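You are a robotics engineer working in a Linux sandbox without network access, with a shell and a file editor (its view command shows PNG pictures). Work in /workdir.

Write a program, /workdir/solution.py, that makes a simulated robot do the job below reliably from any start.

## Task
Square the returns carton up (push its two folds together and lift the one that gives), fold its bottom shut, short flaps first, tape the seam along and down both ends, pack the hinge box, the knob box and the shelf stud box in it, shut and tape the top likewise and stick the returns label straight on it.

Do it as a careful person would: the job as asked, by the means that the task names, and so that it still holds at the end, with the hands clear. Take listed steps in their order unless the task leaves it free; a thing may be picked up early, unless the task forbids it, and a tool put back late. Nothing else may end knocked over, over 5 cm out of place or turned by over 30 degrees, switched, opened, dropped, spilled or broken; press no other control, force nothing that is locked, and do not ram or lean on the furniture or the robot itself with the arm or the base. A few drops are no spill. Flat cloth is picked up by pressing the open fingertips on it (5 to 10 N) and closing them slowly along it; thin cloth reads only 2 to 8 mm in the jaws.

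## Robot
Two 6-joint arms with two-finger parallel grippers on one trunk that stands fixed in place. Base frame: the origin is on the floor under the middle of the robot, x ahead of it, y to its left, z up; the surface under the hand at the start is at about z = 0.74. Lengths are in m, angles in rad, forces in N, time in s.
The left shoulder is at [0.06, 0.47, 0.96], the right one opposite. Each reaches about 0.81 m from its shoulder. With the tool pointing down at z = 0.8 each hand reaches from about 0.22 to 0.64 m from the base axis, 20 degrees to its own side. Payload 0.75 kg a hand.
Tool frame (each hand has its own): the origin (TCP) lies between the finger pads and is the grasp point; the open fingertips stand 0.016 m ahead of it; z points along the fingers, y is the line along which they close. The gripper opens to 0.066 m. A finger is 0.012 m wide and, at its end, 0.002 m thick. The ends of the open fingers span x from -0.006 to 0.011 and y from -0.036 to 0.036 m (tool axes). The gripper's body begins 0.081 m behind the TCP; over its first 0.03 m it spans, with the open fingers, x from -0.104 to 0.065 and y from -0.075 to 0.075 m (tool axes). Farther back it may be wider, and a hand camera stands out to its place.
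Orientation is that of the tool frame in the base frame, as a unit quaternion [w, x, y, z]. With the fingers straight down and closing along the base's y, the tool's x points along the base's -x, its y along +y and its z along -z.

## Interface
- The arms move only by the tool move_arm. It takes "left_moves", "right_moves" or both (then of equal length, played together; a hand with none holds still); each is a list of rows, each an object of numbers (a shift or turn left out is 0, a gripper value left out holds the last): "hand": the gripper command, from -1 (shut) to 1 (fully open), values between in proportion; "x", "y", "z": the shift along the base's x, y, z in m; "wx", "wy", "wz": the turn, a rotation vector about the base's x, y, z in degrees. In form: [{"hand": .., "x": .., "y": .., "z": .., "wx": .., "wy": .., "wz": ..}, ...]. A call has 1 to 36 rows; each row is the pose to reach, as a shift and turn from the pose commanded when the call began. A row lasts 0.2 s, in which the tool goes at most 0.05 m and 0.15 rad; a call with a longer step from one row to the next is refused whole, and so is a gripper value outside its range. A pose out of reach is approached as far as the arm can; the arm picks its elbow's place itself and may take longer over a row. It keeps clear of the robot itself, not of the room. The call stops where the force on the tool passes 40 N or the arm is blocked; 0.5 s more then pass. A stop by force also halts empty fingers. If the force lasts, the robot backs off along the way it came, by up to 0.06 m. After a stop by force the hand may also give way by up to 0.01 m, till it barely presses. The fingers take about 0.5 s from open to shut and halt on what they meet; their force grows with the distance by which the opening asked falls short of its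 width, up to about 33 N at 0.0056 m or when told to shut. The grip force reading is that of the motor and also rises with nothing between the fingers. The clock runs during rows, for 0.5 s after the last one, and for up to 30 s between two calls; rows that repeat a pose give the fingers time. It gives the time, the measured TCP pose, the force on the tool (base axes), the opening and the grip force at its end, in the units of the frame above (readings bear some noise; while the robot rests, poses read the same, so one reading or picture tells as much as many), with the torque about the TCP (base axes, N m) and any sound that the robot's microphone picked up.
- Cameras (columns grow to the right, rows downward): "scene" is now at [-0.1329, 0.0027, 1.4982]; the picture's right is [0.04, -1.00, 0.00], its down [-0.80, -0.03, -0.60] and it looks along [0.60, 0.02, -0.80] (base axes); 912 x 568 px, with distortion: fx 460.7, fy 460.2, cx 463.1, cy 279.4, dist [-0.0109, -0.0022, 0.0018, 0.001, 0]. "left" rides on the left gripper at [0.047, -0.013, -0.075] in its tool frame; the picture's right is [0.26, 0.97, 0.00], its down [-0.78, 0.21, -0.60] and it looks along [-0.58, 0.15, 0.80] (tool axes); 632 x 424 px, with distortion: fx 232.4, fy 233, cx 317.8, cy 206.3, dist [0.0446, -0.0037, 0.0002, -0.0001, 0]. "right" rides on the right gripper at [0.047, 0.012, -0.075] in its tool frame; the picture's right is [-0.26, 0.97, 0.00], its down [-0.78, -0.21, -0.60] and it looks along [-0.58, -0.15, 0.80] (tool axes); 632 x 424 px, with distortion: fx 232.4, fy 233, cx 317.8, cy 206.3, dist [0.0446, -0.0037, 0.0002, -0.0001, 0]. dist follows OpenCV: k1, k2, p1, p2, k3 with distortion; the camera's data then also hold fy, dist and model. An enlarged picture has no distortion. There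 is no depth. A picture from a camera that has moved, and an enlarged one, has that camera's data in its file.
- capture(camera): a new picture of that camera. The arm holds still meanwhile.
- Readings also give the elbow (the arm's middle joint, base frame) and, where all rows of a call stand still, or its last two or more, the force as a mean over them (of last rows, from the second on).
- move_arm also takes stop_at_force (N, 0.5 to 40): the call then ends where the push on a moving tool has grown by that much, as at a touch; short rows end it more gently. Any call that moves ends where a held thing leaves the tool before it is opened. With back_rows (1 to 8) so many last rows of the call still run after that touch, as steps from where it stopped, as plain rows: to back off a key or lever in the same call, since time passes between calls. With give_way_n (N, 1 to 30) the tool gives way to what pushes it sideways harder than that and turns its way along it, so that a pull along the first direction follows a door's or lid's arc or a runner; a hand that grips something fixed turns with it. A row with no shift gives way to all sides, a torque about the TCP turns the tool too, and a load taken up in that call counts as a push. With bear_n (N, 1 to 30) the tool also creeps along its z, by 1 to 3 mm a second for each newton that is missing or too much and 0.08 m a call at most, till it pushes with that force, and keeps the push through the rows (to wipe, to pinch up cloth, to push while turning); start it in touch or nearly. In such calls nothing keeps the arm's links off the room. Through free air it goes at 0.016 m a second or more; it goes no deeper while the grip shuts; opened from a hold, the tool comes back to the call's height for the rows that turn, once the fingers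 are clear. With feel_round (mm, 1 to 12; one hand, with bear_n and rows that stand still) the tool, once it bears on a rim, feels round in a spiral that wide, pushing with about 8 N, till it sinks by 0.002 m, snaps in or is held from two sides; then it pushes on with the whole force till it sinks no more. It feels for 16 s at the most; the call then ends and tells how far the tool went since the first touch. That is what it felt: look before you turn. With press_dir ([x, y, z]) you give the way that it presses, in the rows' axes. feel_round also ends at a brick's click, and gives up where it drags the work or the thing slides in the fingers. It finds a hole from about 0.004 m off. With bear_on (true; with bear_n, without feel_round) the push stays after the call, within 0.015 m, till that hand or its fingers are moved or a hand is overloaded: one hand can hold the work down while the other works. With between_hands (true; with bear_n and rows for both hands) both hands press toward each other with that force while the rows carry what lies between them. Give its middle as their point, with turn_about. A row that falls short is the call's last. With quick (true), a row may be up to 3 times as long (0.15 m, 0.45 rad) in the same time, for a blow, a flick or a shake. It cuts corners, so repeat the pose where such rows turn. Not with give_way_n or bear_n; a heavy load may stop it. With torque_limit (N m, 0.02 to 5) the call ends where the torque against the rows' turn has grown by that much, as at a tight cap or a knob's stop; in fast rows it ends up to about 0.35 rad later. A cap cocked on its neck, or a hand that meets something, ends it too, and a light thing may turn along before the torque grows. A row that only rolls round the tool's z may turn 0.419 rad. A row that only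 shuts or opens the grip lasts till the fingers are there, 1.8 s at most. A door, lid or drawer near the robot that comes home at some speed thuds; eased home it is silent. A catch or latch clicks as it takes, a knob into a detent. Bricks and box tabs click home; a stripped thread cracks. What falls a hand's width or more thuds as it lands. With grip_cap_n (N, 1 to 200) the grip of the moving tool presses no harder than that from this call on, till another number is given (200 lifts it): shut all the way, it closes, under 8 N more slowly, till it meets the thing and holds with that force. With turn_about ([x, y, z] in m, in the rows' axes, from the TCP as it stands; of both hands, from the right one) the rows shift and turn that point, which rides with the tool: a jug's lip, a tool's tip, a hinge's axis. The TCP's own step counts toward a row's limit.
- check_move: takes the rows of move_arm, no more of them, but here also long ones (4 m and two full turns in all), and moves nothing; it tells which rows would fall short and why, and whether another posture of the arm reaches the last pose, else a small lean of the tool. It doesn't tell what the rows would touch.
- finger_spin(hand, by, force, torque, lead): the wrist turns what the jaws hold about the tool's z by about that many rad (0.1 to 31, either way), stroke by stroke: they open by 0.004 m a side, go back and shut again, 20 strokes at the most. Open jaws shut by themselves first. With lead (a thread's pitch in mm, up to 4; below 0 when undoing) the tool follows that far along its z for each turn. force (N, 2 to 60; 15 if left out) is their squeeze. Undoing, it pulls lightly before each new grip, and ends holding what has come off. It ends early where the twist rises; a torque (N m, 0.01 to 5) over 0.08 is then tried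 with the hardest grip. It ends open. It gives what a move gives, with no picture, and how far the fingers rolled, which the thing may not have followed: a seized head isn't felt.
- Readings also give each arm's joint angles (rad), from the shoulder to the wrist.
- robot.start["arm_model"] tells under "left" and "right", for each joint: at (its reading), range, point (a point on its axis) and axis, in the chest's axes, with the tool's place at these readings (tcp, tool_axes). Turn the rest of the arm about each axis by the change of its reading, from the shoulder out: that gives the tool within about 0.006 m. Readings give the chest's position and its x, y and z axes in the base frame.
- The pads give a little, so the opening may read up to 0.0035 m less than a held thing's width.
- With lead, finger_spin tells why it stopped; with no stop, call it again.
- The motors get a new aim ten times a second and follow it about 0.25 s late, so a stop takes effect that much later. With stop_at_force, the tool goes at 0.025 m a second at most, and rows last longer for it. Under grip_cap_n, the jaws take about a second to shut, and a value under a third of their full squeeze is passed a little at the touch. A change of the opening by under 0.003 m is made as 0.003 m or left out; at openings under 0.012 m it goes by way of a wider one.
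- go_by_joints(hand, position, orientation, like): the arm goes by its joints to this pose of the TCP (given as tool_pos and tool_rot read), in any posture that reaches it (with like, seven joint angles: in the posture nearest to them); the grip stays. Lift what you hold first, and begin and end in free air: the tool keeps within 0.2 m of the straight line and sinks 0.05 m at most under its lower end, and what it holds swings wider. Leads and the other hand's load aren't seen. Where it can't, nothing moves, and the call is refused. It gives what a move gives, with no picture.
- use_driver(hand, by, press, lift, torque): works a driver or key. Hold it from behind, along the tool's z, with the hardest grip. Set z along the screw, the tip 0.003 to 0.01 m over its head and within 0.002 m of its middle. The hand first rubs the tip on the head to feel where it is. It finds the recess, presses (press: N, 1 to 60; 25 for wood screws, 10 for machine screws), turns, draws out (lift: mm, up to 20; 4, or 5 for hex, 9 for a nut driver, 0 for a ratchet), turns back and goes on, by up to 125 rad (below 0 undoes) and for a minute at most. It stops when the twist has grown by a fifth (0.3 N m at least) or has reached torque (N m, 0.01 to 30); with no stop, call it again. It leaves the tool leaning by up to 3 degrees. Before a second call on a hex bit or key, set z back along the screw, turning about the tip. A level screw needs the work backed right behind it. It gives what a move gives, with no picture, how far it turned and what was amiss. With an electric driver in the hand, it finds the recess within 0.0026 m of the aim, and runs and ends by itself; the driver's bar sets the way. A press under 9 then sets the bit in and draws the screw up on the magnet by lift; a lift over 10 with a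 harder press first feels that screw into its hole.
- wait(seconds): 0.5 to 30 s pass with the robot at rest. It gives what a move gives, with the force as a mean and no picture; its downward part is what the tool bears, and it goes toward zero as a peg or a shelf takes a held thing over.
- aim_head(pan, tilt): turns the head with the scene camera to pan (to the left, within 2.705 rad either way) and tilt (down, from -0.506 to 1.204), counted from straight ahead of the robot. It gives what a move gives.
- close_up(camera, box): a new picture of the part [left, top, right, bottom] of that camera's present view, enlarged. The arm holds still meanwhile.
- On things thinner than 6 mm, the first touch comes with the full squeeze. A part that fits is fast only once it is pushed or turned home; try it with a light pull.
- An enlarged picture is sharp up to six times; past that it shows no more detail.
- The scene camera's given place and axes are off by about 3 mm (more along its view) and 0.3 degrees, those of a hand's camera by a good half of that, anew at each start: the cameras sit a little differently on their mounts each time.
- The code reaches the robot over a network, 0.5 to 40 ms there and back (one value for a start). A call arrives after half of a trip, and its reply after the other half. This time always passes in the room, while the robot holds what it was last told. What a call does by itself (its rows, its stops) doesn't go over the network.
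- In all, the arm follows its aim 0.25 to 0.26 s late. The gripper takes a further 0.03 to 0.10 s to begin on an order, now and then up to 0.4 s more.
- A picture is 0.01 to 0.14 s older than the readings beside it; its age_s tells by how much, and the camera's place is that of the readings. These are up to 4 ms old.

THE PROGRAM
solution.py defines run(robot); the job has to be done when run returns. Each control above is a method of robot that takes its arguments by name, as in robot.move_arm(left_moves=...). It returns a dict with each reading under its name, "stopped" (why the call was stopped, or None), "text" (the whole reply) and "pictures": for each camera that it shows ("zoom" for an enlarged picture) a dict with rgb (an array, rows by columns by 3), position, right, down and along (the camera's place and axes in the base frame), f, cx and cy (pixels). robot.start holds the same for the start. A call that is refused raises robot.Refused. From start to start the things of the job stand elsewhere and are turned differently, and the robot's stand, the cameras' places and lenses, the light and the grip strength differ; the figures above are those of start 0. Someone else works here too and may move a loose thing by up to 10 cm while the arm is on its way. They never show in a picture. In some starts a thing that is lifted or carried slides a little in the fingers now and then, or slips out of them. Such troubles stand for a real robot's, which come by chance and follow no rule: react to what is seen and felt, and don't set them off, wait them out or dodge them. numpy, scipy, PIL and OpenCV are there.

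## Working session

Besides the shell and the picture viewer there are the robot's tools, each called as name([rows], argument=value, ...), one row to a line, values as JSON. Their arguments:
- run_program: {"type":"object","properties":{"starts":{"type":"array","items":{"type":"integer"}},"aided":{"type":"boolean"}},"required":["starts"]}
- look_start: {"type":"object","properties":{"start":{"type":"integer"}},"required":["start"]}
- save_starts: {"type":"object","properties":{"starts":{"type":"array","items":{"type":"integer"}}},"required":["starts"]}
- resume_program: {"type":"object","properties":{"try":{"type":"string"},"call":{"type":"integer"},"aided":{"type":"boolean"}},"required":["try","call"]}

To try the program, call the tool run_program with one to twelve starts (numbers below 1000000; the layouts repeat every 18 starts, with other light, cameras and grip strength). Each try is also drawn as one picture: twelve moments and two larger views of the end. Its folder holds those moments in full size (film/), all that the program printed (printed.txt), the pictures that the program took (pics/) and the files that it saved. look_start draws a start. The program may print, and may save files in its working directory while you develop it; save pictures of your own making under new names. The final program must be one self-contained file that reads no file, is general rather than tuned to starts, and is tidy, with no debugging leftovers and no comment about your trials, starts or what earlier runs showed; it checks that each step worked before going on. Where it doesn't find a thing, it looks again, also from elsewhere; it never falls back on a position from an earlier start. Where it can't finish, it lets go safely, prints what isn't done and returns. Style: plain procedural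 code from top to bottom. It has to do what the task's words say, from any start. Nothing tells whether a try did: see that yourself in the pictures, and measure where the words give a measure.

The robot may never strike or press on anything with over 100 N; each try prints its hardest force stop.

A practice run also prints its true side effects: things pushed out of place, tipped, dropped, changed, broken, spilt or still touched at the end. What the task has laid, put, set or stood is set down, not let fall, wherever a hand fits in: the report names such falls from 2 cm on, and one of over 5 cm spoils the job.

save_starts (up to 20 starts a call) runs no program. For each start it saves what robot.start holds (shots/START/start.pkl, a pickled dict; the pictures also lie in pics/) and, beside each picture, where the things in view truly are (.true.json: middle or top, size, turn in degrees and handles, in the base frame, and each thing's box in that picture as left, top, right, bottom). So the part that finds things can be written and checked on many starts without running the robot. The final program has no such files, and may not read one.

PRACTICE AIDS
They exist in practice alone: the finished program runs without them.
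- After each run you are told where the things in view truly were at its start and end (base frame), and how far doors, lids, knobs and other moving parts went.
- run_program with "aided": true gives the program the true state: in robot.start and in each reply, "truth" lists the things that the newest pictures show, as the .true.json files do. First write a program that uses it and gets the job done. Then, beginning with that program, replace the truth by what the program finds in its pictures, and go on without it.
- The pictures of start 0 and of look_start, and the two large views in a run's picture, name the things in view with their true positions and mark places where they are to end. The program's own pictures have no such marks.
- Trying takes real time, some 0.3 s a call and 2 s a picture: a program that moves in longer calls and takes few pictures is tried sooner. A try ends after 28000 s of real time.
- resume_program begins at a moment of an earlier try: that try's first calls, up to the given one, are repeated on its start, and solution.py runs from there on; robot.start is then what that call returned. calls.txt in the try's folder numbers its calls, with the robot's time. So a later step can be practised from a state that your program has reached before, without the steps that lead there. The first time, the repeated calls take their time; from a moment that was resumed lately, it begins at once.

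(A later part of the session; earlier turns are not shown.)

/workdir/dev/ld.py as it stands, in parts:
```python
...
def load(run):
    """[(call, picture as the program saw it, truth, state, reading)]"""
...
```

View /workdir/m.png

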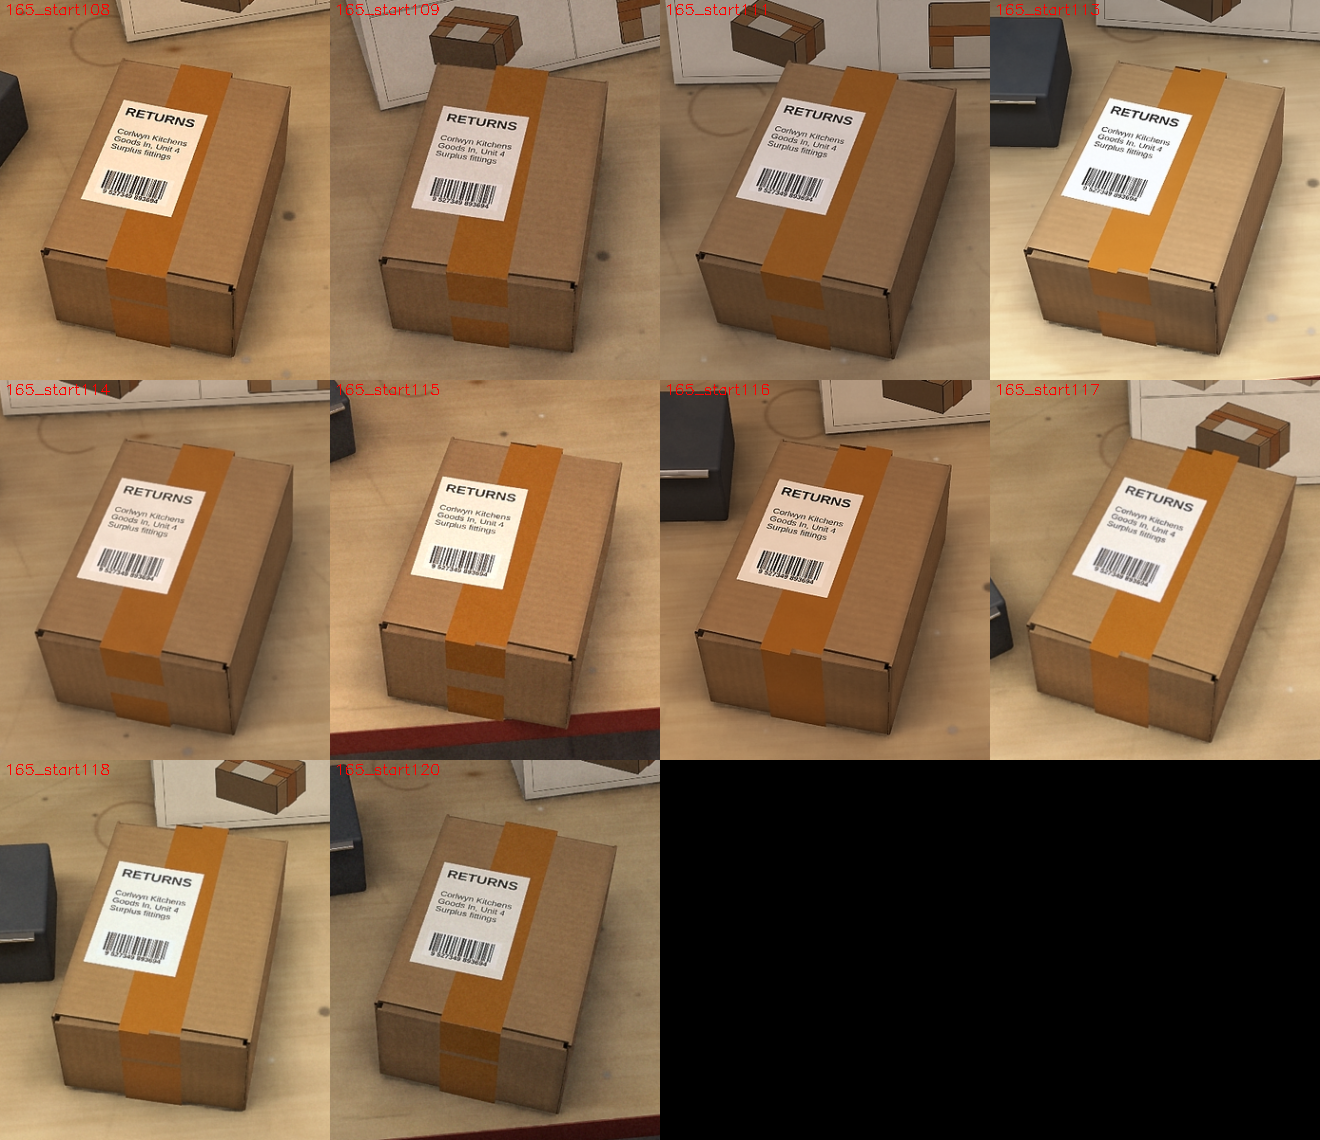

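run_program(starts=[119,121,122,123,124,125,126,127,128,129,130,131], aided=false)

```text
start 119: the program ran to its end; ended at 1630 s after 1501 calls; force stops 2, the hardest at 45 N; side effects: none; picture: runs/170_start119/film.png
truly, at the start (base frame, m): returns carton middle [0.401, -0.153, 0.742], turned -97.0 degrees; hinge box middle [0.317, 0.29, 0.759], turned 82.0 degrees; returns carton inside top [0.357, -0.148, 0.818], turned -97.0 degrees; knob box middle [0.358, 0.055, 0.759], turned -103.0 degrees; shelf stud box middle [0.482, 0.039, 0.754], turned -87.0 degrees; returns label middle [0.587, 0.115, 0.815], turned -79.0 degrees; returns carton left bottom flap middle [0.321, -0.108, 0.748], turned to 0.0 degrees (shut 90.0, open 0.0); returns carton front bottom flap middle [0.313, -0.143, 0.742], turned to 0.0 degrees (shut 90.0, open 0.0); returns carton left wall middle [0.405, -0.118, 0.748], turned to 2.0 degrees (shut 90.0, open 0.0); returns carton back bottom flap middle [0.296, -0.292, 0.751], turned to 0.0 degrees (shut 90.0, open 0.0); returns carton left top flap middle [0.489, -0.128, 0.748], turned to 0.0 degrees (shut 90.0, open 0.0); returns carton back wall middle [0.384, -0.302, 0.751], turned to 178.0 degrees (shut 90.0, open 0.0); returns carton front top flap middle [0.489, -0.163, 0.742], turned to 0.0 degrees (shut 90.0, open 0.0); returns carton back top flap middle [0.472, -0.312, 0.751], turned to 0.0 degrees (shut 90.0, open 0.0); label feeder middle [0.613, 0.12, 0.777], turned -79.0 degrees
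truly, at the end (base frame, m): returns carton middle [0.36, -0.174, 0.793], turned 172.0 degrees; hinge box middle [0.317, 0.29, 0.759], turned 82.0 degrees; returns carton inside top [0.371, -0.098, 0.748], turned 172.0 degrees; knob box middle [0.361, 0.442, 0.759], turned 32.0 degrees; shelf stud box middle [0.51, 0.112, 0.754], turned -86.0 degrees; returns label middle [0.594, 0.101, 0.816], turned -46.0 degrees; blue tape gun middle [0.498, -0.572, 0.769], turned 32.0 degrees
truly, parts that move: returns carton left bottom flap turns from 90 (shut) to 0 (open) degrees: 0 at the start, -9.8 to 151.6 on the way, 89.8 at the end; returns carton front bottom flap turns from 90 (shut) to 0 (open) degrees: 0 at the start, -1.5 to 90.4 on the way, 89.9 at the end; returns carton left wall turns from 90 (shut) to 0 (open) degrees: 2 at the start, 2 to 135 on the way, 90.4 at the end; returns carton back bottom flap turns from 90 (shut) to 0 (open) degrees: 0 at the start, -10.3 to 90.4 on the way, 90.1 at the end; returns carton left top flap turns from 90 (shut) to 0 (open) degrees: 0 at the start, -1.9 to 0 on the way, -1.1 at the end; returns carton back wall turns from 90 (shut) to 0 (open) degrees: 178 at the start, 45 to 178 on the way, 89.6 at the end; returns carton front top flap turns from 90 (shut) to 0 (open) degrees: 0 at the start, -115.8 to 4.8 on the way, -63.9 at the end; returns carton back top flap turns from 90 (shut) to 0 (open) degrees: 0 at the start, -113.1 to 7.7 on the way, -62.4 at the end
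Trying again, because the shelf stud box is not under the hand
Trying again, because a finger has landed on or beside the shelf stud box
Trying again, because an arm has met something on its way
Stopped, because a finger has landed on or beside the shelf stud box. Not done: packing the boxes, folding its top shut, taping its top, labelling it.

start 121: the program ran to its end; ended at 1559 s after 1371 calls; force stops 0; side effects: none; picture: runs/170_start121/film.png
truly, at the start (base frame, m): returns carton middle [0.365, -0.175, 0.742], turned -90.0 degrees; hinge box middle [0.338, 0.192, 0.759], turned 38.0 degrees; returns carton inside top [0.32, -0.175, 0.818], turned -90.0 degrees; knob box middle [0.248, 0.045, 0.759], turned 26.0 degrees; shelf stud box middle [0.505, 0.011, 0.754], turned 27.0 degrees; returns label middle [0.47, 0.125, 0.815], turned -90.0 degrees; returns carton left bottom flap middle [0.28, -0.14, 0.748], turned to 0.0 degrees (shut 90.0, open 0.0); returns carton left wall middle [0.365, -0.14, 0.748], turned to 2.0 degrees (shut 90.0, open 0.0); returns carton front bottom flap middle [0.276, -0.175, 0.742], turned to 0.0 degrees (shut 90.0, open 0.0); returns carton left top flap middle [0.45, -0.14, 0.748], turned to 0.0 degrees (shut 90.0, open 0.0); returns carton front top flap middle [0.454, -0.175, 0.742], turned to 0.0 degrees (shut 90.0, open 0.0); returns carton back bottom flap middle [0.276, -0.325, 0.751], turned to 0.0 degrees (shut 90.0, open 0.0); returns carton back wall middle [0.365, -0.325, 0.751], turned to 178.0 degrees (shut 90.0, open 0.0); returns carton back top flap middle [0.454, -0.325, 0.751], turned to 0.0 degrees (shut 90.0, open 0.0); label feeder middle [0.496, 0.125, 0.777],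 turned -90.0 degrees; leaflet middle [0.719, -0.25, 0.873], turned -90.0 degrees
truly, at the end (base frame, m): returns carton middle [0.391, -0.124, 0.792], turned 163.0 degrees; hinge box middle [0.422, -0.054, 0.764], turned 75.0 degrees; knob box middle [0.407, -0.053, 0.801], turned -104.0 degrees; shelf stud box middle [0.359, -0.039, 0.761], turned 74.0 degrees; returns label middle [0.417, -0.026, 0.845], turned -108.0 degrees; blue tape gun middle [0.389, -0.591, 0.769], turned 11.0 degrees
truly, parts that move: returns carton left bottom flap turns from 90 (shut) to 0 (open) degrees: 0 at the start, -9.7 to 151.8 on the way, 89.7 at the end; returns carton left wall turns from 90 (shut) to 0 (open) degrees: 2 at the start, 2 to 135 on the way, 87.4 at the end; returns carton front bottom flap turns from 90 (shut) to 0 (open) degrees: 0 at the start, -0.2 to 90.4 on the way, 90 at the end; returns carton left top flap turns from 90 (shut) to 0 (open) degrees: 0 at the start, -1.4 to 158.9 on the way, 96.3 at the end; returns carton front top flap turns from 90 (shut) to 0 (open) degrees: 0 at the start, -115.4 to 90.5 on the way, 90.1 at the end; returns carton back bottom flap turns from 90 (shut) to 0 (open) degrees: 0 at the start, -10.6 to 90.4 on the way, 90 at the end; returns carton back wall turns from 90 (shut) to 0 (open) degrees: 178 at the start, 45 to 178 on the way, 92.6 at the end; returns carton back top flap turns from 90 (shut) to 0 (open) degrees: 0 at the start, -109.9 to 90.4 on the way, 90.2 at the end
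Trying again, because the hinge box is not under the hand
The carton is packed, taped and labelled.

start 122: the program ran to its end; ended at 1561 s after 1419 calls; force stops 0; side effects: none; picture: runs/170_start122/film.png
truly, at the start (base frame, m): returns carton middle [0.433, -0.163, 0.742], turned -123.0 degrees; hinge box middle [0.256, 0.103, 0.759], turned -142.0 degrees; returns carton inside top [0.396, -0.138, 0.818], turned -123.0 degrees; knob box middle [0.315, 0.276, 0.759], turned 125.0 degrees; shelf stud box middle [0.534, 0.024, 0.754], turned 62.0 degrees; returns label middle [0.47, 0.175, 0.815], turned -90.0 degrees; returns carton left bottom flap middle [0.381, -0.087, 0.748], turned to 0.0 degrees (shut 90.0, open 0.0); returns carton front bottom flap middle [0.359, -0.114, 0.742], turned to 0.0 degrees (shut 90.0, open 0.0); returns carton left wall middle [0.452, -0.133, 0.748], turned to 2.0 degrees (shut 90.0, open 0.0); returns carton back bottom flap middle [0.276, -0.239, 0.751], turned to 0.0 degrees (shut 90.0, open 0.0); returns carton back wall middle [0.35, -0.288, 0.751], turned to 178.0 degrees (shut 90.0, open 0.0); returns carton left top flap middle [0.523, -0.18, 0.748], turned to 0.0 degrees (shut 90.0, open 0.0); returns carton front top flap middle [0.507, -0.212, 0.742], turned to 0.0 degrees (shut 90.0, open 0.0); label feeder middle [0.496, 0.175, 0.777], turned -90.0 degrees; returns carton back top flap middle [0.425, -0.337, 0.751], turned to 0.0 degrees (shut 90.0, open 0.0); leaflet middle [0.719, -0.2, 0.873], turned -90.0 degrees
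truly, at the end (base frame, m): returns carton middle [0.396, -0.087, 0.792], turned 164.0 degrees; hinge box middle [0.425, -0.021, 0.764], turned -104.0 degrees; returns carton inside top [0.418, -0.013, 0.748], turned 164.0 degrees; knob box middle [0.411, -0.022, 0.801], turned 75.0 degrees; shelf stud box middle [0.365, -0.004, 0.761], turned 75.0 degrees; returns label middle [0.426, 0.013, 0.846], turned -106.0 degrees; blue tape gun middle [0.39, -0.533, 0.769], turned 13.0 degrees
truly, parts that move: returns carton left bottom flap turns from 90 (shut) to 0 (open) degrees: 0 at the start, -8.8 to 147.7 on the way, 89.7 at the end; returns carton front bottom flap turns from 90 (shut) to 0 (open) degrees: 0 at the start, -0.8 to 90.3 on the way, 89.9 at the end; returns carton left wall turns from 90 (shut) to 0 (open) degrees: 2 at the start, 2 to 135 on the way, 91.3 at the end; returns carton back bottom flap turns from 90 (shut) to 0 (open) degrees: 0 at the start, -9.9 to 90.4 on the way, 89.9 at the end; returns carton back wall turns from 90 (shut) to 0 (open) degrees: 178 at the start, 45 to 178 on the way, 88.7 at the end; returns carton left top flap turns from 90 (shut) to 0 (open) degrees: 0 at the start, -1.9 to 155.7 on the way, 94.1 at the end; returns carton front top flap turns from 90 (shut) to 0 (open) degrees: 0 at the start, -113.3 to 90.3 on the way, 89.9 at the end; returns carton back top flap turns from 90 (shut) to 0 (open) degrees: 0 at the start, -109.3 to 90.4 on the way, 90.2 at the end
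The carton is packed, taped and labelled.

start 123: the program ran to its end; ended at 1569 s after 1439 calls; force stops 0; side effects: none; picture: runs/170_start123/film.png
truly, at the start (base frame, m): returns carton middle [0.487, -0.051, 0.742], turned -94.0 degrees; hinge box middle [0.426, 0.257, 0.759], turned 18.0 degrees; returns carton inside top [0.443, -0.049, 0.818], turned -94.0 degrees; knob box middle [0.371, 0.374, 0.759], turned -42.0 degrees; shelf stud box middle [0.451, 0.124, 0.754], turned 58.0 degrees; returns label middle [0.54, 0.332, 0.815], turned -80.0 degrees; returns carton front bottom flap middle [0.399, -0.046, 0.742], turned to 0.0 degrees (shut 90.0, open 0.0); returns carton left bottom flap middle [0.405, -0.011, 0.748], turned to 0.0 degrees (shut 90.0, open 0.0); returns carton back bottom flap middle [0.389, -0.195, 0.751], turned to 0.0 degrees (shut 90.0, open 0.0); returns carton left wall middle [0.489, -0.016, 0.748], turned to 2.0 degrees (shut 90.0, open 0.0); label feeder middle [0.566, 0.337, 0.777], turned -80.0 degrees; returns carton back wall middle [0.478, -0.201, 0.751], turned to 178.0 degrees (shut 90.0, open 0.0); returns carton left top flap middle [0.574, -0.022, 0.748], turned to 0.0 degrees (shut 90.0, open 0.0); returns carton front top flap middle [0.576, -0.057, 0.742], turned to 0.0 degrees (shut 90.0, open 0.0); returns carton back top flap middle [0.567, -0.207, 0.751], turned to 0.0 degrees (shut 90.0, open 0.0)
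truly, at the end (base frame, m): returns carton middle [0.379, -0.044, 0.792], turned 164.0 degrees; hinge box middle [0.407, 0.017, 0.764], turned 76.0 degrees; returns carton inside top [0.4, 0.029, 0.748], turned 164.0 degrees; knob box middle [0.39, 0.017, 0.801], turned -106.0 degrees; shelf stud box middle [0.343, 0.039, 0.761], turned 74.0 degrees; returns label middle [0.404, 0.057, 0.845], turned -107.0 degrees; blue tape gun middle [0.516, -0.464, 0.769], turned -16.0 degrees
truly, parts that move: returns carton front bottom flap turns from 90 (shut) to 0 (open) degrees: 0 at the start, -0.1 to 90.3 on the way, 89.9 at the end; returns carton left bottom flap turns from 90 (shut) to 0 (open) degrees: 0 at the start, -8.8 to 145 on the way, 89.7 at the end; returns carton back bottom flap turns from 90 (shut) to 0 (open) degrees: 0 at the start, -6.5 to 90.3 on the way, 89.9 at the end; returns carton left wall turns from 90 (shut) to 0 (open) degrees: 2 at the start, 2 to 135 on the way, 90.4 at the end; returns carton back wall turns from 90 (shut) to 0 (open) degrees: 178 at the start, 45 to 178 on the way, 89.6 at the end; returns carton left top flap turns from 90 (shut) to 0 (open) degrees: 0 at the start, -1.2 to 156.6 on the way, 94.8 at the end; returns carton front top flap turns from 90 (shut) to 0 (open) degrees: 0 at the start, -108.5 to 90.4 on the way, 90 at the end; returns carton back top flap turns from 90 (shut) to 0 (open) degrees: 0 at the start, -97.8 to 90.4 on the way, 90.3 at the end
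Trying again, because the shelf stud box has slipped
The carton is packed, taped and labelled.

start 124: the program ran to its end; ended at 1542 s after 1365 calls; force stops 0; side effects: none; picture: runs/170_start124/film.png
truly, at the start (base frame, m): returns carton middle [0.36, -0.122, 0.742], turned -83.0 degrees; hinge box middle [0.246, 0.186, 0.759], turned -93.0 degrees; returns carton inside top [0.316, -0.128, 0.818], turned -83.0 degrees; knob box middle [0.382, 0.051, 0.759], turned 143.0 degrees; shelf stud box middle [0.436, 0.148, 0.754], turned 124.0 degrees; returns label middle [0.535, 0.127, 0.815], turned -98.0 degrees; returns carton left bottom flap middle [0.272, -0.098, 0.748], turned to 0.0 degrees (shut 90.0, open 0.0); returns carton front bottom flap middle [0.272, -0.133, 0.742], turned to 0.0 degrees (shut 90.0, open 0.0); returns carton left wall middle [0.356, -0.088, 0.748], turned to 2.0 degrees (shut 90.0, open 0.0); returns carton back bottom flap middle [0.29, -0.282, 0.751], turned to 0.0 degrees (shut 90.0, open 0.0); returns carton back wall middle [0.378, -0.271, 0.751], turned to 178.0 degrees (shut 90.0, open 0.0); returns carton left top flap middle [0.44, -0.077, 0.748], turned to 0.0 degrees (shut 90.0, open 0.0); returns carton front top flap middle [0.448, -0.112, 0.742], turned to 0.0 degrees (shut 90.0, open 0.0); returns carton back top flap middle [0.466, -0.26, 0.751], turned to 0.0 degrees (shut 90.0, open 0.0); label feeder middle [0.56, 0.123, 0.777], turned -98.0 degrees; blue tape gun middle [0.383, -0.475, 0.769], turned 14.0 degrees
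truly, at the end (base frame, m): returns carton middle [0.396, -0.093, 0.792], turned 161.0 degrees; hinge box middle [0.429, -0.024, 0.764], turned 74.0 degrees; knob box middle [0.418, -0.019, 0.802], turned -104.0 degrees; shelf stud box middle [0.368, -0.01, 0.761], turned -107.0 degrees; returns label middle [0.429, 0.006, 0.845], turned -109.0 degrees; blue tape gun middle [0.386, -0.482, 0.769], turned 14.0 degrees
truly, parts that move: returns carton left bottom flap turns from 90 (shut) to 0 (open) degrees: 0 at the start, -8.6 to 151.2 on the way, 89.7 at the end; returns carton front bottom flap turns from 90 (shut) to 0 (open) degrees: 0 at the start, -0.4 to 90.4 on the way, 90 at the end; returns carton left wall turns from 90 (shut) to 0 (open) degrees: 2 at the start, 2 to 135 on the way, 87.4 at the end; returns carton back bottom flap turns from 90 (shut) to 0 (open) degrees: 0 at the start, -6.5 to 90.3 on the way, 90 at the end; returns carton back wall turns from 90 (shut) to 0 (open) degrees: 178 at the start, 45 to 178 on the way, 92.6 at the end; returns carton left top flap turns from 90 (shut) to 0 (open) degrees: 0 at the start, -1.4 to 155 on the way, 93.9 at the end; returns carton front top flap turns from 90 (shut) to 0 (open) degrees: 0 at the start, -106.7 to 90.4 on the way, 90 at the end; returns carton back top flap turns from 90 (shut) to 0 (open) degrees: 0 at the start, -114.6 to 90.3 on the way, 90.2 at the end
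The carton is packed, taped and labelled.

start 125: the program ran to its end; ended at 1609 s after 1471 calls; force stops 0; side effects: none; picture: runs/170_start125/film.png
truly, at the start (base frame, m): returns carton middle [0.428, -0.191, 0.742], turned -60.0 degrees; hinge box middle [0.348, 0.117, 0.759], turned -89.0 degrees; returns carton inside top [0.39, -0.214, 0.818], turned -60.0 degrees; knob box middle [0.381, 0.0, 0.759], turned -128.0 degrees; shelf stud box middle [0.492, 0.038, 0.754], turned -81.0 degrees; returns label middle [0.635, 0.173, 0.815], turned -88.0 degrees; returns carton left bottom flap middle [0.337, -0.204, 0.748], turned to 0.0 degrees (shut 90.0, open 0.0); returns carton left wall middle [0.411, -0.161, 0.748], turned to 2.0 degrees (shut 90.0, open 0.0); returns carton front bottom flap middle [0.352, -0.236, 0.742], turned to 0.0 degrees (shut 90.0, open 0.0); returns carton left top flap middle [0.484, -0.118, 0.748], turned to 0.0 degrees (shut 90.0, open 0.0); returns carton front top flap middle [0.505, -0.147, 0.742], turned to 0.0 degrees (shut 90.0, open 0.0); returns carton back bottom flap middle [0.427, -0.365, 0.751], turned to 0.0 degrees (shut 90.0, open 0.0); label feeder middle [0.661, 0.174, 0.777], turned -88.0 degrees; returns carton back wall middle [0.504, -0.321, 0.751], turned to 178.0 degrees (shut 90.0, open 0.0); returns carton back top flap middle [0.581, -0.276, 0.751], turned to 0.0 degrees (shut 90.0, open 0.0)
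truly, at the end (base frame, m): returns carton middle [0.403, -0.042, 0.792], turned 162.0 degrees; hinge box middle [0.434, 0.021, 0.764], turned 72.0 degrees; knob box middle [0.421, 0.027, 0.801], turned -107.0 degrees; shelf stud box middle [0.372, 0.04, 0.761], turned 73.0 degrees; returns label middle [0.432, 0.056, 0.845], turned -109.0 degrees; blue tape gun middle [0.521, -0.52, 0.769], turned 22.0 degrees
truly, parts that move: returns carton left bottom flap turns from 90 (shut) to 0 (open) degrees: 0 at the start, -9.1 to 149.1 on the way, 89.7 at the end; returns carton left wall turns from 90 (shut) to 0 (open) degrees: 2 at the start, 2 to 135 on the way, 89.3 at the end; returns carton front bottom flap turns from 90 (shut) to 0 (open) degrees: 0 at the start, -0.3 to 90.3 on the way, 89.9 at the end; returns carton left top flap turns from 90 (shut) to 0 (open) degrees: 0 at the start, -1.5 to 155.8 on the way, 94.6 at the end; returns carton front top flap turns from 90 (shut) to 0 (open) degrees: 0 at the start, -108 to 90.4 on the way, 90.1 at the end; returns carton back bottom flap turns from 90 (shut) to 0 (open) degrees: 0 at the start, -8.2 to 90.3 on the way, 89.9 at the end; returns carton back wall turns from 90 (shut) to 0 (open) degrees: 178 at the start, 45 to 178 on the way, 90.7 at the end; returns carton back top flap turns from 90 (shut) to 0 (open) degrees: 0 at the start, -106 to 90.4 on the way, 90.2 at the end
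Trying again, because the knob box is not under the hand
Trying again, because the knob box has slipped
The carton is packed, taped and labelled.

start 126: the program ran to its end; ended at 1491 s after 1321 calls; force stops 0; side effects: none; picture: runs/170_start126/film.png
truly, at the start (base frame, m): returns carton middle [0.375, -0.132, 0.742], turned -90.0 degrees; hinge box middle [0.338, 0.208, 0.759], turned -56.0 degrees; returns carton inside top [0.331, -0.133, 0.818], turned -90.0 degrees; knob box middle [0.325, 0.058, 0.759], turned 24.0 degrees; shelf stud box middle [0.531, 0.038, 0.754], turned 117.0 degrees; returns label middle [0.523, 0.204, 0.815], turned -117.0 degrees; label feeder middle [0.546, 0.192, 0.777], turned -117.0 degrees; returns carton left bottom flap middle [0.29, -0.098, 0.748], turned to 0.0 degrees (shut 90.0, open 0.0); returns carton front bottom flap middle [0.286, -0.133, 0.742], turned to 0.0 degrees (shut 90.0, open 0.0); returns carton left wall middle [0.375, -0.097, 0.748], turned to 2.0 degrees (shut 90.0, open 0.0); returns carton back bottom flap middle [0.287, -0.283, 0.751], turned to 0.0 degrees (shut 90.0, open 0.0); returns carton back wall middle [0.376, -0.282, 0.751], turned to 178.0 degrees (shut 90.0, open 0.0); returns carton left top flap middle [0.46, -0.097, 0.748], turned to 0.0 degrees (shut 90.0, open 0.0); returns carton front top flap middle [0.464, -0.132, 0.742], turned to 0.0 degrees (shut 90.0, open 0.0); returns carton back top flap middle [0.465, -0.282, 0.751], turned to 0.0 degrees (shut 90.0, open 0.0)
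truly, at the end (base frame, m): returns carton middle [0.398, -0.095, 0.792], turned 162.0 degrees; hinge box middle [0.436, -0.029, 0.765], turned -107.0 degrees; knob box middle [0.423, -0.023, 0.802], turned 74.0 degrees; shelf stud box middle [0.372, -0.007, 0.761], turned -106.0 degrees; returns label middle [0.432, 0.002, 0.845], turned -108.0 degrees; blue tape gun middle [0.496, -0.544, 0.769], turned 11.0 degrees
truly, parts that move: returns carton left bottom flap turns from 90 (shut) to 0 (open) degrees: 0 at the start, -10.7 to 152.6 on the way, 89.7 at the end; returns carton front bottom flap turns from 90 (shut) to 0 (open) degrees: 0 at the start, -1.1 to 90.4 on the way, 89.9 at the end; returns carton left wall turns from 90 (shut) to 0 (open) degrees: 2 at the start, 2 to 135 on the way, 89.5 at the end; returns carton back bottom flap turns from 90 (shut) to 0 (open) degrees: 0 at the start, -10.5 to 90.3 on the way, 90 at the end; returns carton back wall turns from 90 (shut) to 0 (open) degrees: 178 at the start, 45 to 178 on the way, 90.5 at the end; returns carton left top flap turns from 90 (shut) to 0 (open) degrees: 0 at the start, -1.6 to 153.9 on the way, 93.1 at the end; returns carton front top flap turns from 90 (shut) to 0 (open) degrees: 0 at the start, -110.7 to 90.3 on the way, 90 at the end; returns carton back top flap turns from 90 (shut) to 0 (open) degrees: 0 at the start, -115.3 to 90.4 on the way, 90.2 at the end
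The carton is packed, taped and labelled.

start 127: the program ran to its end; ended at 1599 s after 1416 calls; force stops 0; side effects: none; picture: runs/170_start127/film.png
truly, at the start (base frame, m): returns carton middle [0.434, -0.083, 0.742], turned -79.0 degrees; hinge box middle [0.262, 0.247, 0.759], turned 177.0 degrees; returns carton inside top [0.39, -0.092, 0.818], turned -79.0 degrees; knob box middle [0.282, 0.078, 0.759], turned 100.0 degrees; shelf stud box middle [0.428, 0.098, 0.754], turned -31.0 degrees; returns label middle [0.401, 0.241, 0.815], turned -64.0 degrees; returns carton left bottom flap middle [0.344, -0.065, 0.748], turned to 0.0 degrees (shut 90.0, open 0.0); returns carton front bottom flap middle [0.347, -0.1, 0.742], turned to 0.0 degrees (shut 90.0, open 0.0); label feeder middle [0.424, 0.252, 0.777], turned -64.0 degrees; returns carton left wall middle [0.427, -0.049, 0.748], turned to 2.0 degrees (shut 90.0, open 0.0); returns carton back bottom flap middle [0.375, -0.247, 0.751], turned to 0.0 degrees (shut 90.0, open 0.0); returns carton back wall middle [0.463, -0.23, 0.751], turned to 178.0 degrees (shut 90.0, open 0.0); returns carton left top flap middle [0.511, -0.032, 0.748], turned to 0.0 degrees (shut 90.0, open 0.0); returns carton front top flap middle [0.521, -0.066, 0.742], turned to 0.0 degrees (shut 90.0, open 0.0); returns carton back top flap middle [0.55, -0.213, 0.751], turned to 0.0 degrees (shut 90.0, open 0.0); leaflet middle [0.72, -0.114, 0.873], turned -78.0 degrees
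truly, at the end (base frame, m): returns carton middle [0.397, -0.104, 0.792], turned 163.0 degrees; hinge box middle [0.423, -0.04, 0.763], turned -107.0 degrees; knob box middle [0.411, -0.029, 0.801], turned 73.0 degrees; shelf stud box middle [0.36, -0.018, 0.761], turned 73.0 degrees; returns label middle [0.426, -0.004, 0.845], turned -107.0 degrees; blue tape gun middle [0.52, -0.541, 0.769], turned 15.0 degrees
truly, parts that move: returns carton left bottom flap turns from 90 (shut) to 0 (open) degrees: 0 at the start, -9.4 to 137 on the way, 89.7 at the end; returns carton front bottom flap turns from 90 (shut) to 0 (open) degrees: 0 at the start, -2 to 90.3 on the way, 89.9 at the end; returns carton left wall turns from 90 (shut) to 0 (open) degrees: 2 at the start, 2 to 135 on the way, 88 at the end; returns carton back bottom flap turns from 90 (shut) to 0 (open) degrees: 0 at the start, -10.4 to 90.4 on the way, 89.9 at the end; returns carton back wall turns from 90 (shut) to 0 (open) degrees: 178 at the start, 45 to 178 on the way, 92 at the end; returns carton left top flap turns from 90 (shut) to 0 (open) degrees: 0 at the start, -2 to 156.5 on the way, 94.8 at the end; returns carton front top flap turns from 90 (shut) to 0 (open) degrees: 0 at the start, -116.9 to 90.5 on the way, 90 at the end; returns carton back top flap turns from 90 (shut) to 0 (open) degrees: 0 at the start, -107.4 to 90.4 on the way, 90.2 at the end
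The carton is packed, taped and labelled.

start 128: the program ran to its end; ended at 1599 s after 1486 calls; force stops 1, the hardest at 40 N; side effects: none; picture: runs/170_start128/film.png
truly, at the start (base frame, m): returns carton middle [0.482, -0.081, 0.742], turned -95.0 degrees; hinge box middle [0.424, 0.277, 0.759], turned 153.0 degrees; returns carton inside top [0.437, -0.078, 0.818], turned -95.0 degrees; knob box middle [0.405, 0.121, 0.759], turned -10.0 degrees; shelf stud box middle [0.553, 0.091, 0.754], turned 23.0 degrees; returns label middle [0.602, 0.258, 0.815], turned -66.0 degrees; returns carton front bottom flap middle [0.393, -0.074, 0.742], turned to 0.0 degrees (shut 90.0, open 0.0); returns carton left bottom flap middle [0.4, -0.039, 0.748], turned to 0.0 degrees (shut 90.0, open 0.0); returns carton back bottom flap middle [0.381, -0.223, 0.751], turned to 0.0 degrees (shut 90.0, open 0.0); returns carton left wall middle [0.485, -0.046, 0.748], turned to 2.0 degrees (shut 90.0, open 0.0); returns carton back wall middle [0.469, -0.231, 0.751], turned to 178.0 degrees (shut 90.0, open 0.0); label feeder middle [0.626, 0.268, 0.777], turned -66.0 degrees; returns carton left top flap middle [0.569, -0.053, 0.748], turned to 0.0 degrees (shut 90.0, open 0.0); returns carton front top flap middle [0.57, -0.088, 0.742], turned to 0.0 degrees (shut 90.0, open 0.0); returns carton back top flap middle [0.558, -0.238, 0.751], turned to 0.0 degrees (shut 90.0, open 0.0); blue tape gun middle [0.493, -0.453, 0.769], turned 4.0 degrees
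truly, at the end (base frame, m): returns carton middle [0.414, -0.046, 0.792], turned 162.0 degrees; hinge box middle [0.443, 0.01, 0.764], turned -106.0 degrees; returns carton inside top [0.438, 0.027, 0.748], turned 162.0 degrees; knob box middle [0.427, 0.015, 0.801], turned 72.0 degrees; shelf stud box middle [0.385, 0.03, 0.761], turned 72.0 degrees; returns label middle [0.445, 0.053, 0.845], turned -108.0 degrees; blue tape gun middle [0.486, -0.457, 0.769], turned 4.0 degrees
truly, parts that move: returns carton front bottom flap turns from 90 (shut) to 0 (open) degrees: 0 at the start, -0.3 to 90.3 on the way, 89.9 at the end; returns carton left bottom flap turns from 90 (shut) to 0 (open) degrees: 0 at the start, -10 to 146.9 on the way, 89.7 at the end; returns carton back bottom flap turns from 90 (shut) to 0 (open) degrees: 0 at the start, -9.9 to 90.3 on the way, 89.9 at the end; returns carton left wall turns from 90 (shut) to 0 (open) degrees: 2 at the start, 2 to 135 on the way, 90.3 at the end; returns carton back wall turns from 90 (shut) to 0 (open) degrees: 178 at the start, 45 to 178 on the way, 89.7 at the end; returns carton left top flap turns from 90 (shut) to 0 (open) degrees: 0 at the start, -1.4 to 156 on the way, 94.4 at the end; returns carton front top flap turns from 90 (shut) to 0 (open) degrees: 0 at the start, -110.1 to 90.5 on the way, 90 at the end; returns carton back top flap turns from 90 (shut) to 0 (open) degrees: 0 at the start, -101.7 to 90.5 on the way, 90.3 at the end
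Trying again, because the fingers have missed the handle of the tape gun
The carton is packed, taped and labelled.

start 129: the program ran to its end; ended at 1612 s after 1409 calls; force stops 0; side effects: none; picture: runs/170_start129/film.png
truly, at the start (base frame, m): returns carton middle [0.389, -0.041, 0.742], turned -114.0 degrees; hinge box middle [0.442, 0.133, 0.759], turned -9.0 degrees; returns carton inside top [0.348, -0.023, 0.818], turned -114.0 degrees; knob box middle [0.26, 0.187, 0.759], turned -75.0 degrees; shelf stud box middle [0.32, 0.311, 0.754], turned -73.0 degrees; returns label middle [0.451, 0.263, 0.815], turned -75.0 degrees; returns carton left wall middle [0.403, -0.008, 0.748], turned to 2.0 degrees (shut 90.0, open 0.0); returns carton left bottom flap middle [0.326, 0.026, 0.748], turned to 0.0 degrees (shut 90.0, open 0.0); returns carton front bottom flap middle [0.308, -0.005, 0.742], turned to 0.0 degrees (shut 90.0, open 0.0); returns carton left top flap middle [0.481, -0.043, 0.748], turned to 0.0 degrees (shut 90.0, open 0.0); returns carton back wall middle [0.329, -0.178, 0.751], turned to 178.0 degrees (shut 90.0, open 0.0); returns carton front top flap middle [0.47, -0.077, 0.742], turned to 0.0 degrees (shut 90.0, open 0.0); returns carton back bottom flap middle [0.247, -0.142, 0.751], turned to 0.0 degrees (shut 90.0, open 0.0); returns carton back top flap middle [0.41, -0.214, 0.751], turned to 0.0 degrees (shut 90.0, open 0.0); label feeder middle [0.476, 0.269, 0.777], turned -75.0 degrees; leaflet middle [0.702, -0.026, 0.873], turned -94.0 degrees
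truly, at the end (base frame, m): returns carton middle [0.392, -0.034, 0.792], turned 162.0 degrees; hinge box middle [0.424, 0.031, 0.764], turned 73.0 degrees; knob box middle [0.414, 0.031, 0.802], turned -108.0 degrees; shelf stud box middle [0.364, 0.045, 0.761], turned 74.0 degrees; returns label middle [0.429, 0.064, 0.846], turned -108.0 degrees; blue tape gun middle [0.357, -0.41, 0.769], turned 0.0 degrees
truly, parts that move: returns carton left wall turns from 90 (shut) to 0 (open) degrees: 2 at the start, 2 to 135 on the way, 89.4 at the end; returns carton left bottom flap turns from 90 (shut) to 0 (open) degrees: 0 at the start, -9.1 to 150.8 on the way, 89.7 at the end; returns carton front bottom flap turns from 90 (shut) to 0 (open) degrees: 0 at the start, -0.1 to 90.4 on the way, 90 at the end; returns carton left top flap turns from 90 (shut) to 0 (open) degrees: 0 at the start, -1.3 to 157.2 on the way, 95.2 at the end; returns carton back wall turns from 90 (shut) to 0 (open) degrees: 178 at the start, 45 to 178 on the way, 90.6 at the end; returns carton front top flap turns from 90 (shut) to 0 (open) degrees: 0 at the start, -111.9 to 90.6 on the way, 90.2 at the end; returns carton back bottom flap turns from 90 (shut) to 0 (open) degrees: 0 at the start, -6.2 to 90.4 on the way, 90 at the end; returns carton back top flap turns from 90 (shut) to 0 (open) degrees: 0 at the start, -107.1 to 90.5 on the way, 90.2 at the end
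The carton is packed, taped and labelled.

start 130: the program ran to its end; ended at 1506 s after 1345 calls; force stops 0; side effects: none; picture: runs/170_start130/film.png
truly, at the start (base frame, m): returns carton middle [0.434, -0.154, 0.742], turned -91.0 degrees; hinge box middle [0.503, 0.21, 0.759], turned -86.0 degrees; returns carton inside top [0.389, -0.153, 0.818], turned -91.0 degrees; knob box middle [0.385, 0.104, 0.759], turned 10.0 degrees; shelf stud box middle [0.616, 0.061, 0.754], turned -178.0 degrees; returns label middle [0.605, 0.189, 0.815], turned -106.0 degrees; returns carton left bottom flap middle [0.349, -0.117, 0.748], turned to 0.0 degrees (shut 90.0, open 0.0); returns carton front bottom flap middle [0.345, -0.152, 0.742], turned to 0.0 degrees (shut 90.0, open 0.0); returns carton left wall middle [0.434, -0.118, 0.748], turned to 2.0 degrees (shut 90.0, open 0.0); returns carton back bottom flap middle [0.343, -0.302, 0.751], turned to 0.0 degrees (shut 90.0, open 0.0); returns carton left top flap middle [0.519, -0.12, 0.748], turned to 0.0 degrees (shut 90.0, open 0.0); returns carton front top flap middle [0.523, -0.155, 0.742], turned to 0.0 degrees (shut 90.0, open 0.0); returns carton back wall middle [0.432, -0.303, 0.751], turned to 178.0 degrees (shut 90.0, open 0.0); returns carton back top flap middle [0.52, -0.305, 0.751], turned to 0.0 degrees (shut 90.0, open 0.0); label feeder middle [0.63, 0.182, 0.777], turned -106.0 degrees
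truly, at the end (base frame, m): returns carton middle [0.395, -0.041, 0.792], turned 162.0 degrees; hinge box middle [0.428, 0.029, 0.763], turned 72.0 degrees; knob box middle [0.418, 0.028, 0.801], turned 72.0 degrees; shelf stud box middle [0.366, 0.044, 0.761], turned 71.0 degrees; returns label middle [0.427, 0.054, 0.845], turned -108.0 degrees; blue tape gun middle [0.51, -0.515, 0.769], turned 8.0 degrees
truly, parts that move: returns carton left bottom flap turns from 90 (shut) to 0 (open) degrees: 0 at the start, -9.6 to 150.8 on the way, 89.7 at the end; returns carton front bottom flap turns from 90 (shut) to 0 (open) degrees: 0 at the start, -0.8 to 90.4 on the way, 89.9 at the end; returns carton left wall turns from 90 (shut) to 0 (open) degrees: 2 at the start, 2 to 135 on the way, 90 at the end; returns carton back bottom flap turns from 90 (shut) to 0 (open) degrees: 0 at the start, -12 to 90.4 on the way, 89.9 at the end; returns carton left top flap turns from 90 (shut) to 0 (open) degrees: 0 at the start, -1.4 to 157 on the way, 95 at the end; returns carton front top flap turns from 90 (shut) to 0 (open) degrees: 0 at the start, -114.3 to 90.5 on the way, 90.1 at the end; returns carton back wall turns from 90 (shut) to 0 (open) degrees: 178 at the start, 45 to 178 on the way, 90 at the end; returns carton back top flap turns from 90 (shut) to 0 (open) degrees: 0 at the start, -103.5 to 90.4 on the way, 90.3 at the end
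The carton is packed, taped and labelled.

start 131: the program ran to its end; ended at 1579 s after 1455 calls; force stops 0; side effects: none; picture: runs/170_start131/film.png
truly, at the start (base frame, m): hinge box middle [0.448, 0.242, 0.759], turned 179.0 degrees; returns carton inside top [0.463, -0.145, 0.818], turned -100.0 degrees; knob box middle [0.351, 0.072, 0.759], turned 33.0 degrees; shelf stud box middle [0.526, 0.04, 0.754], turned 158.0 degrees; returns label middle [0.585, 0.174, 0.815], turned -97.0 degrees; returns carton left bottom flap middle [0.429, -0.103, 0.748], turned to 0.0 degrees (shut 90.0, open 0.0); returns carton front bottom flap middle [0.419, -0.137, 0.742], turned to 0.0 degrees (shut 90.0, open 0.0); returns carton back bottom flap middle [0.394, -0.285, 0.751], turned to 0.0 degrees (shut 90.0, open 0.0); returns carton left wall middle [0.513, -0.118, 0.748], turned to 2.0 degrees (shut 90.0, open 0.0); returns carton right bottom flap middle [0.392, -0.32, 0.744], turned to -0.0 degrees (shut 90.0, open 0.0); returns carton back wall middle [0.482, -0.3, 0.751], turned to 178.0 degrees (shut 90.0, open 0.0); returns carton left top flap middle [0.596, -0.132, 0.748], turned to 0.0 degrees (shut 90.0, open 0.0); returns carton front top flap middle [0.594, -0.167, 0.742], turned to 0.0 degrees (shut 90.0, open 0.0); returns carton back top flap middle [0.569, -0.315, 0.751], turned to 0.0 degrees (shut 90.0, open 0.0)
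truly, at the end (base frame, m): returns carton middle [0.418, -0.062, 0.792], turned 168.0 degrees; hinge box middle [0.441, 0.0, 0.763], turned 78.0 degrees; knob box middle [0.431, 0.001, 0.801], turned 77.0 degrees; shelf stud box middle [0.373, 0.019, 0.761], turned -100.0 degrees; returns label middle [0.439, 0.035, 0.846], turned -103.0 degrees; blue tape gun middle [0.519, -0.554, 0.769], turned 36.0 degrees
truly, parts that move: returns carton left bottom flap turns from 90 (shut) to 0 (open) degrees: 0 at the start, -8.7 to 150.1 on the way, 89.7 at the end; returns carton front bottom flap turns from 90 (shut) to 0 (open) degrees: 0 at the start, -0.1 to 90.4 on the way, 89.9 at the end; returns carton back bottom flap turns from 90 (shut) to 0 (open) degrees: 0 at the start, -9.7 to 90.4 on the way, 89.9 at the end; returns carton left wall turns from 90 (shut) to 0 (open) degrees: 2 at the start, 2 to 135 on the way, 90.8 at the end; returns carton right bottom flap turns from 90 (shut) to 0 (open) degrees: -0 at the start, -8.3 to 151.7 on the way, 89.7 at the end; returns carton back wall turns from 90 (shut) to 0 (open) degrees: 178 at the start, 45 to 178 on the way, 89.2 at the end; returns carton left top flap turns from 90 (shut) to 0 (open) degrees: 0 at the start, -1.8 to 156.7 on the way, 94.8 at the end; returns carton front top flap turns from 90 (shut) to 0 (open) degrees: 0 at the start, -116.1 to 90.5 on the way, 90.1 at the end
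Trying again, because the shelf stud box is not under the hand
Trying again, because the hinge box has slipped
The carton is packed, taped and labelled.
```

```bash
cd /workdir; python3 - <<'P'
import glob,json,numpy as np
d='runs/170_start119/pics/'
fs=sorted(glob.glob(d+'*.json'),key=lambda f:int(f.split('/')[-1].split('_')[0]))
s=''
for f in fs:
    j=json.load(open(f)); n=f.split('/')[-1][:-5]
    p=np.array(j['position']);a=np.array(j['along']); q=p+a*(0.76-p[2])/min(a[2],-0.01)
    s+='%s(%.2f,%.2f) '%(n.replace('_zoom','z').replace('_scene','S').replace('_left','L').replace('_right','R'),q[0],q[1]) if 'zoom' not in n or q[1]>0.03 else ''
print(s)
P
```

```text
000L(0.52,0.17) 000S(0.23,-0.09) 000R(0.50,-0.19) 003S(0.45,-0.07) 004S(0.45,-0.07) 006S(0.45,-0.07) 008S(0.45,-0.07) 010S(0.45,-0.07) 013S(0.39,-0.06) 015S(0.37,-0.32) 017S(0.43,0.19) 019S(0.77,-0.10) 021L(0.48,0.24) 023L(0.68,0.28) 026L(0.44,-0.01) 028S(0.45,-0.07) 031S(0.39,-0.06) 033S(0.37,-0.32) 035S(0.45,-0.07) 037S(0.45,-0.07) 077S(0.45,-0.07) 083S(0.45,-0.07) 093L(0.37,0.16) 096L(0.36,0.13) 125L(0.67,-0.19) 134S(0.45,-0.07) 470R(0.52,-0.61) 666R(0.52,-0.60) 860S(0.45,-0.07) 863S(0.39,-0.06) 865S(0.37,-0.32) 867S(0.42,0.19) 869S(0.77,-0.10) 871L(0.68,0.02) 874S(0.45,-0.07) 877S(0.39,-0.06) 879S(0.38,-0.32) 881S(0.43,0.20) 883S(0.77,-0.10) 885L(0.67,0.02) 903S(0.45,-0.07) 906S(0.39,-0.06) 908S(0.37,-0.32) 910S(0.43,0.19) 912S(0.77,-0.10) 914L(0.68,0.02) 917S(0.45,-0.07) 920S(0.39,-0.06) 922S(0.37,-0.32) 924S(0.42,0.20) 926S(0.77,-0.10) 928L(0.67,0.01) 946S(0.46,-0.07) 949S(0.39,-0.06) 951S(0.38,-0.32) 953S(0.43,0.20) 955S(0.77,-0.10) 957L(0.67,0.02) 960S(0.45,-0.07) 963S(0.39,-0.06) 965S(0.37,-0.32) 967S(0.42,0.19) 969S(0.77,-0.10) 971L(0.67,0.02) 989S(0.45,-0.06) 992S(0.39,-0.06) 994S(0.38,-0.32) 996S(0.43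,0.20) 998S(0.77,-0.10) 1000L(0.68,0.01) 1003S(0.45,-0.06) 1006S(0.39,-0.06) 1008S(0.37,-0.32) 1010S(0.42,0.20) 1012S(0.77,-0.10) 1014L(0.67,0.02) 1033S(0.45,-0.07) 1036S(0.39,-0.06) 1038S(0.37,-0.31) 1040S(0.42,0.20) 1042S(0.77,-0.10) 1044L(0.68,0.01) 1047S(0.45,-0.07) 1050S(0.39,-0.06) 1052S(0.37,-0.32) 1054S(0.42,0.20) 1056S(0.77,-0.10) 1058L(0.67,0.02) 1076S(0.45,-0.07) 1079S(0.39,-0.06) 1081S(0.37,-0.32) 1083S(0.42,0.19) 1085S(0.77,-0.10) 1087L(0.67,0.02) 1090S(0.45,-0.07) 1093S(0.39,-0.06) 1095S(0.38,-0.32) 1097S(0.43,0.20) 1099S(0.77,-0.10) 1101L(0.67,0.01) 1119S(0.45,-0.07) 1122S(0.39,-0.06) 1124S(0.38,-0.32) 1126S(0.43,0.20) 1128S(0.77,-0.10) 1130L(0.67,0.02) 1133S(0.45,-0.07) 1136S(0.39,-0.06) 1138S(0.37,-0.32) 1140S(0.43,0.19) 1142S(0.77,-0.10) 1144L(0.67,0.01) 1162S(0.45,-0.07) 1165S(0.39,-0.06) 1167S(0.37,-0.32) 1169S(0.42,0.20) 1171S(0.77,-0.10) 1173L(0.67,0.01) 1176S(0.45,-0.07) 1179S(0.39,-0.06) 1181S(0.37,-0.32) 1183S(0.42,0.20) 1185S(0.77,-0.10) 1187L(0.68,0.01) 1205S(0.45,-0.07) 1208S(0.39,-0.06) 1210S(0.37,-0.32) 1212S(0.43,0.19) 1214S(0.77,-0.10) 1216L(0.67,0.01) 1219S(0.45,-0.07) 1222S(0.39,-0.06) 1224S(0.37,-0.32) 1226S(0.43,0.19) 1228S(0.77,-0.10) 1230L(0.67,0.02) 1248S(0.45,-0.06) 1251S(0.39,-0.06) 1253S(0.37,-0.32) 1255S(0.43,0.19) 1257S(0.77,-0.10) 1259L(0.67,0.02) 1262S(0.45,-0.07) 1265S(0.39,-0.06) 1267S(0.37,-0.32) 1269S(0.42,0.20) 1271S(0.77,-0.10) 1273L(0.67,0.02) 1291S(0.45,-0.07) 1294S(0.39,-0.06) 1296S(0.38,-0.32) 1298S(0.43,0.20) 1300S(0.77,-0.10) 1302L(0.67,0.01) 1339S(0.45,-0.06) 1342S(0.39,-0.06) 1344S(0.37,-0.32) 1346S(0.42,0.19) 1348S(0.77,-0.10) 1350L(0.67,0.02) 1353S(0.45,-0.07) 1356S(0.39,-0.06) 1358S(0.37,-0.32) 1360S(0.42,0.20) 1362S(0.77,-0.10) 1364L(0.67,0.01) 1381S(0.45,-0.07) 1384S(0.39,-0.06) 1386S(0.38,-0.32) 1388S(0.43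,0.20) 1390S(0.77,-0.10) 1392L(0.67,0.01) 1395S(0.45,-0.07) 1398S(0.39,-0.06) 1400S(0.37,-0.32) 1402S(0.42,0.20) 1404S(0.77,-0.10) 1406L(0.67,0.01) 1424S(0.45,-0.07) 1427S(0.39,-0.06) 1429S(0.38,-0.32) 1431S(0.43,0.20) 1433S(0.77,-0.10) 1435L(0.67,0.01) 1438S(0.45,-0.07) 1441S(0.39,-0.06) 1443S(0.37,-0.32) 1445S(0.42,0.20) 1447S(0.77,-0.10) 1449L(0.67,0.01) 1469S(0.45,-0.06) 1472S(0.39,-0.06) 1474S(0.37,-0.32) 1476S(0.43,0.19) 1478S(0.77,-0.10) 1480L(0.67,0.01) 1484L(0.48,0.22) 1488L(0.49,0.21) 1513L(0.78,0.07) 1515L(0.54,0.29) 
```

```bash
cd /workdir && cat > dev/up.py <<'P'
import cv2,numpy as np,glob,sys
# up.py run_start n n n : pictures of an unaided run -> m.png
d='runs/%s/pics/'%sys.argv[1]
fs=sorted(glob.glob(d+'*.png'),key=lambda f:int(f.split('/')[-1].split('_')[0]))
ims=[]
for n in sys.argv[2:]:
    f=min(fs,key=lambda f:abs(int(f.split('/')[-1].split('_')[0])-int(n)))
    a=cv2.resize(cv2.imread(f),(474,306),interpolation=cv2.INTER_AREA);cv2.putText(a,f.split('/')[-1],(4,14),0,0.5,(0,0,255),1);ims.append(a)
while len(ims)%3: ims.append(ims[0]*0)
cv2.imwrite('m.png',np.vstack([np.hstack(ims[i:i+3]) for i in range(0,len(ims),3)]))
P
ls runs/170_start119/pics/*.png | sed 's/.*\///' | sort -n | awk -F_ '$1>70 && $1<140' | tr '\n' ' '; python3 dev/up.py 170_start119 10 26 82 125 134 860 871 1484 1515
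```

```text
071_zoom.png 074_zoom.png 075_zoom.png 077_scene.png 078_zoom.png 079_zoom.png 080_zoom.png 081_zoom.png 082_zoom.png 083_scene.png 084_zoom.png 085_zoom.png 086_zoom.png 087_zoom.png 088_zoom.png 089_zoom.png 093_left.png 096_left.png 119_zoom.png 120_zoom.png 125_left.png 133_zoom.png 134_scene.png 135_zoom.png 
```

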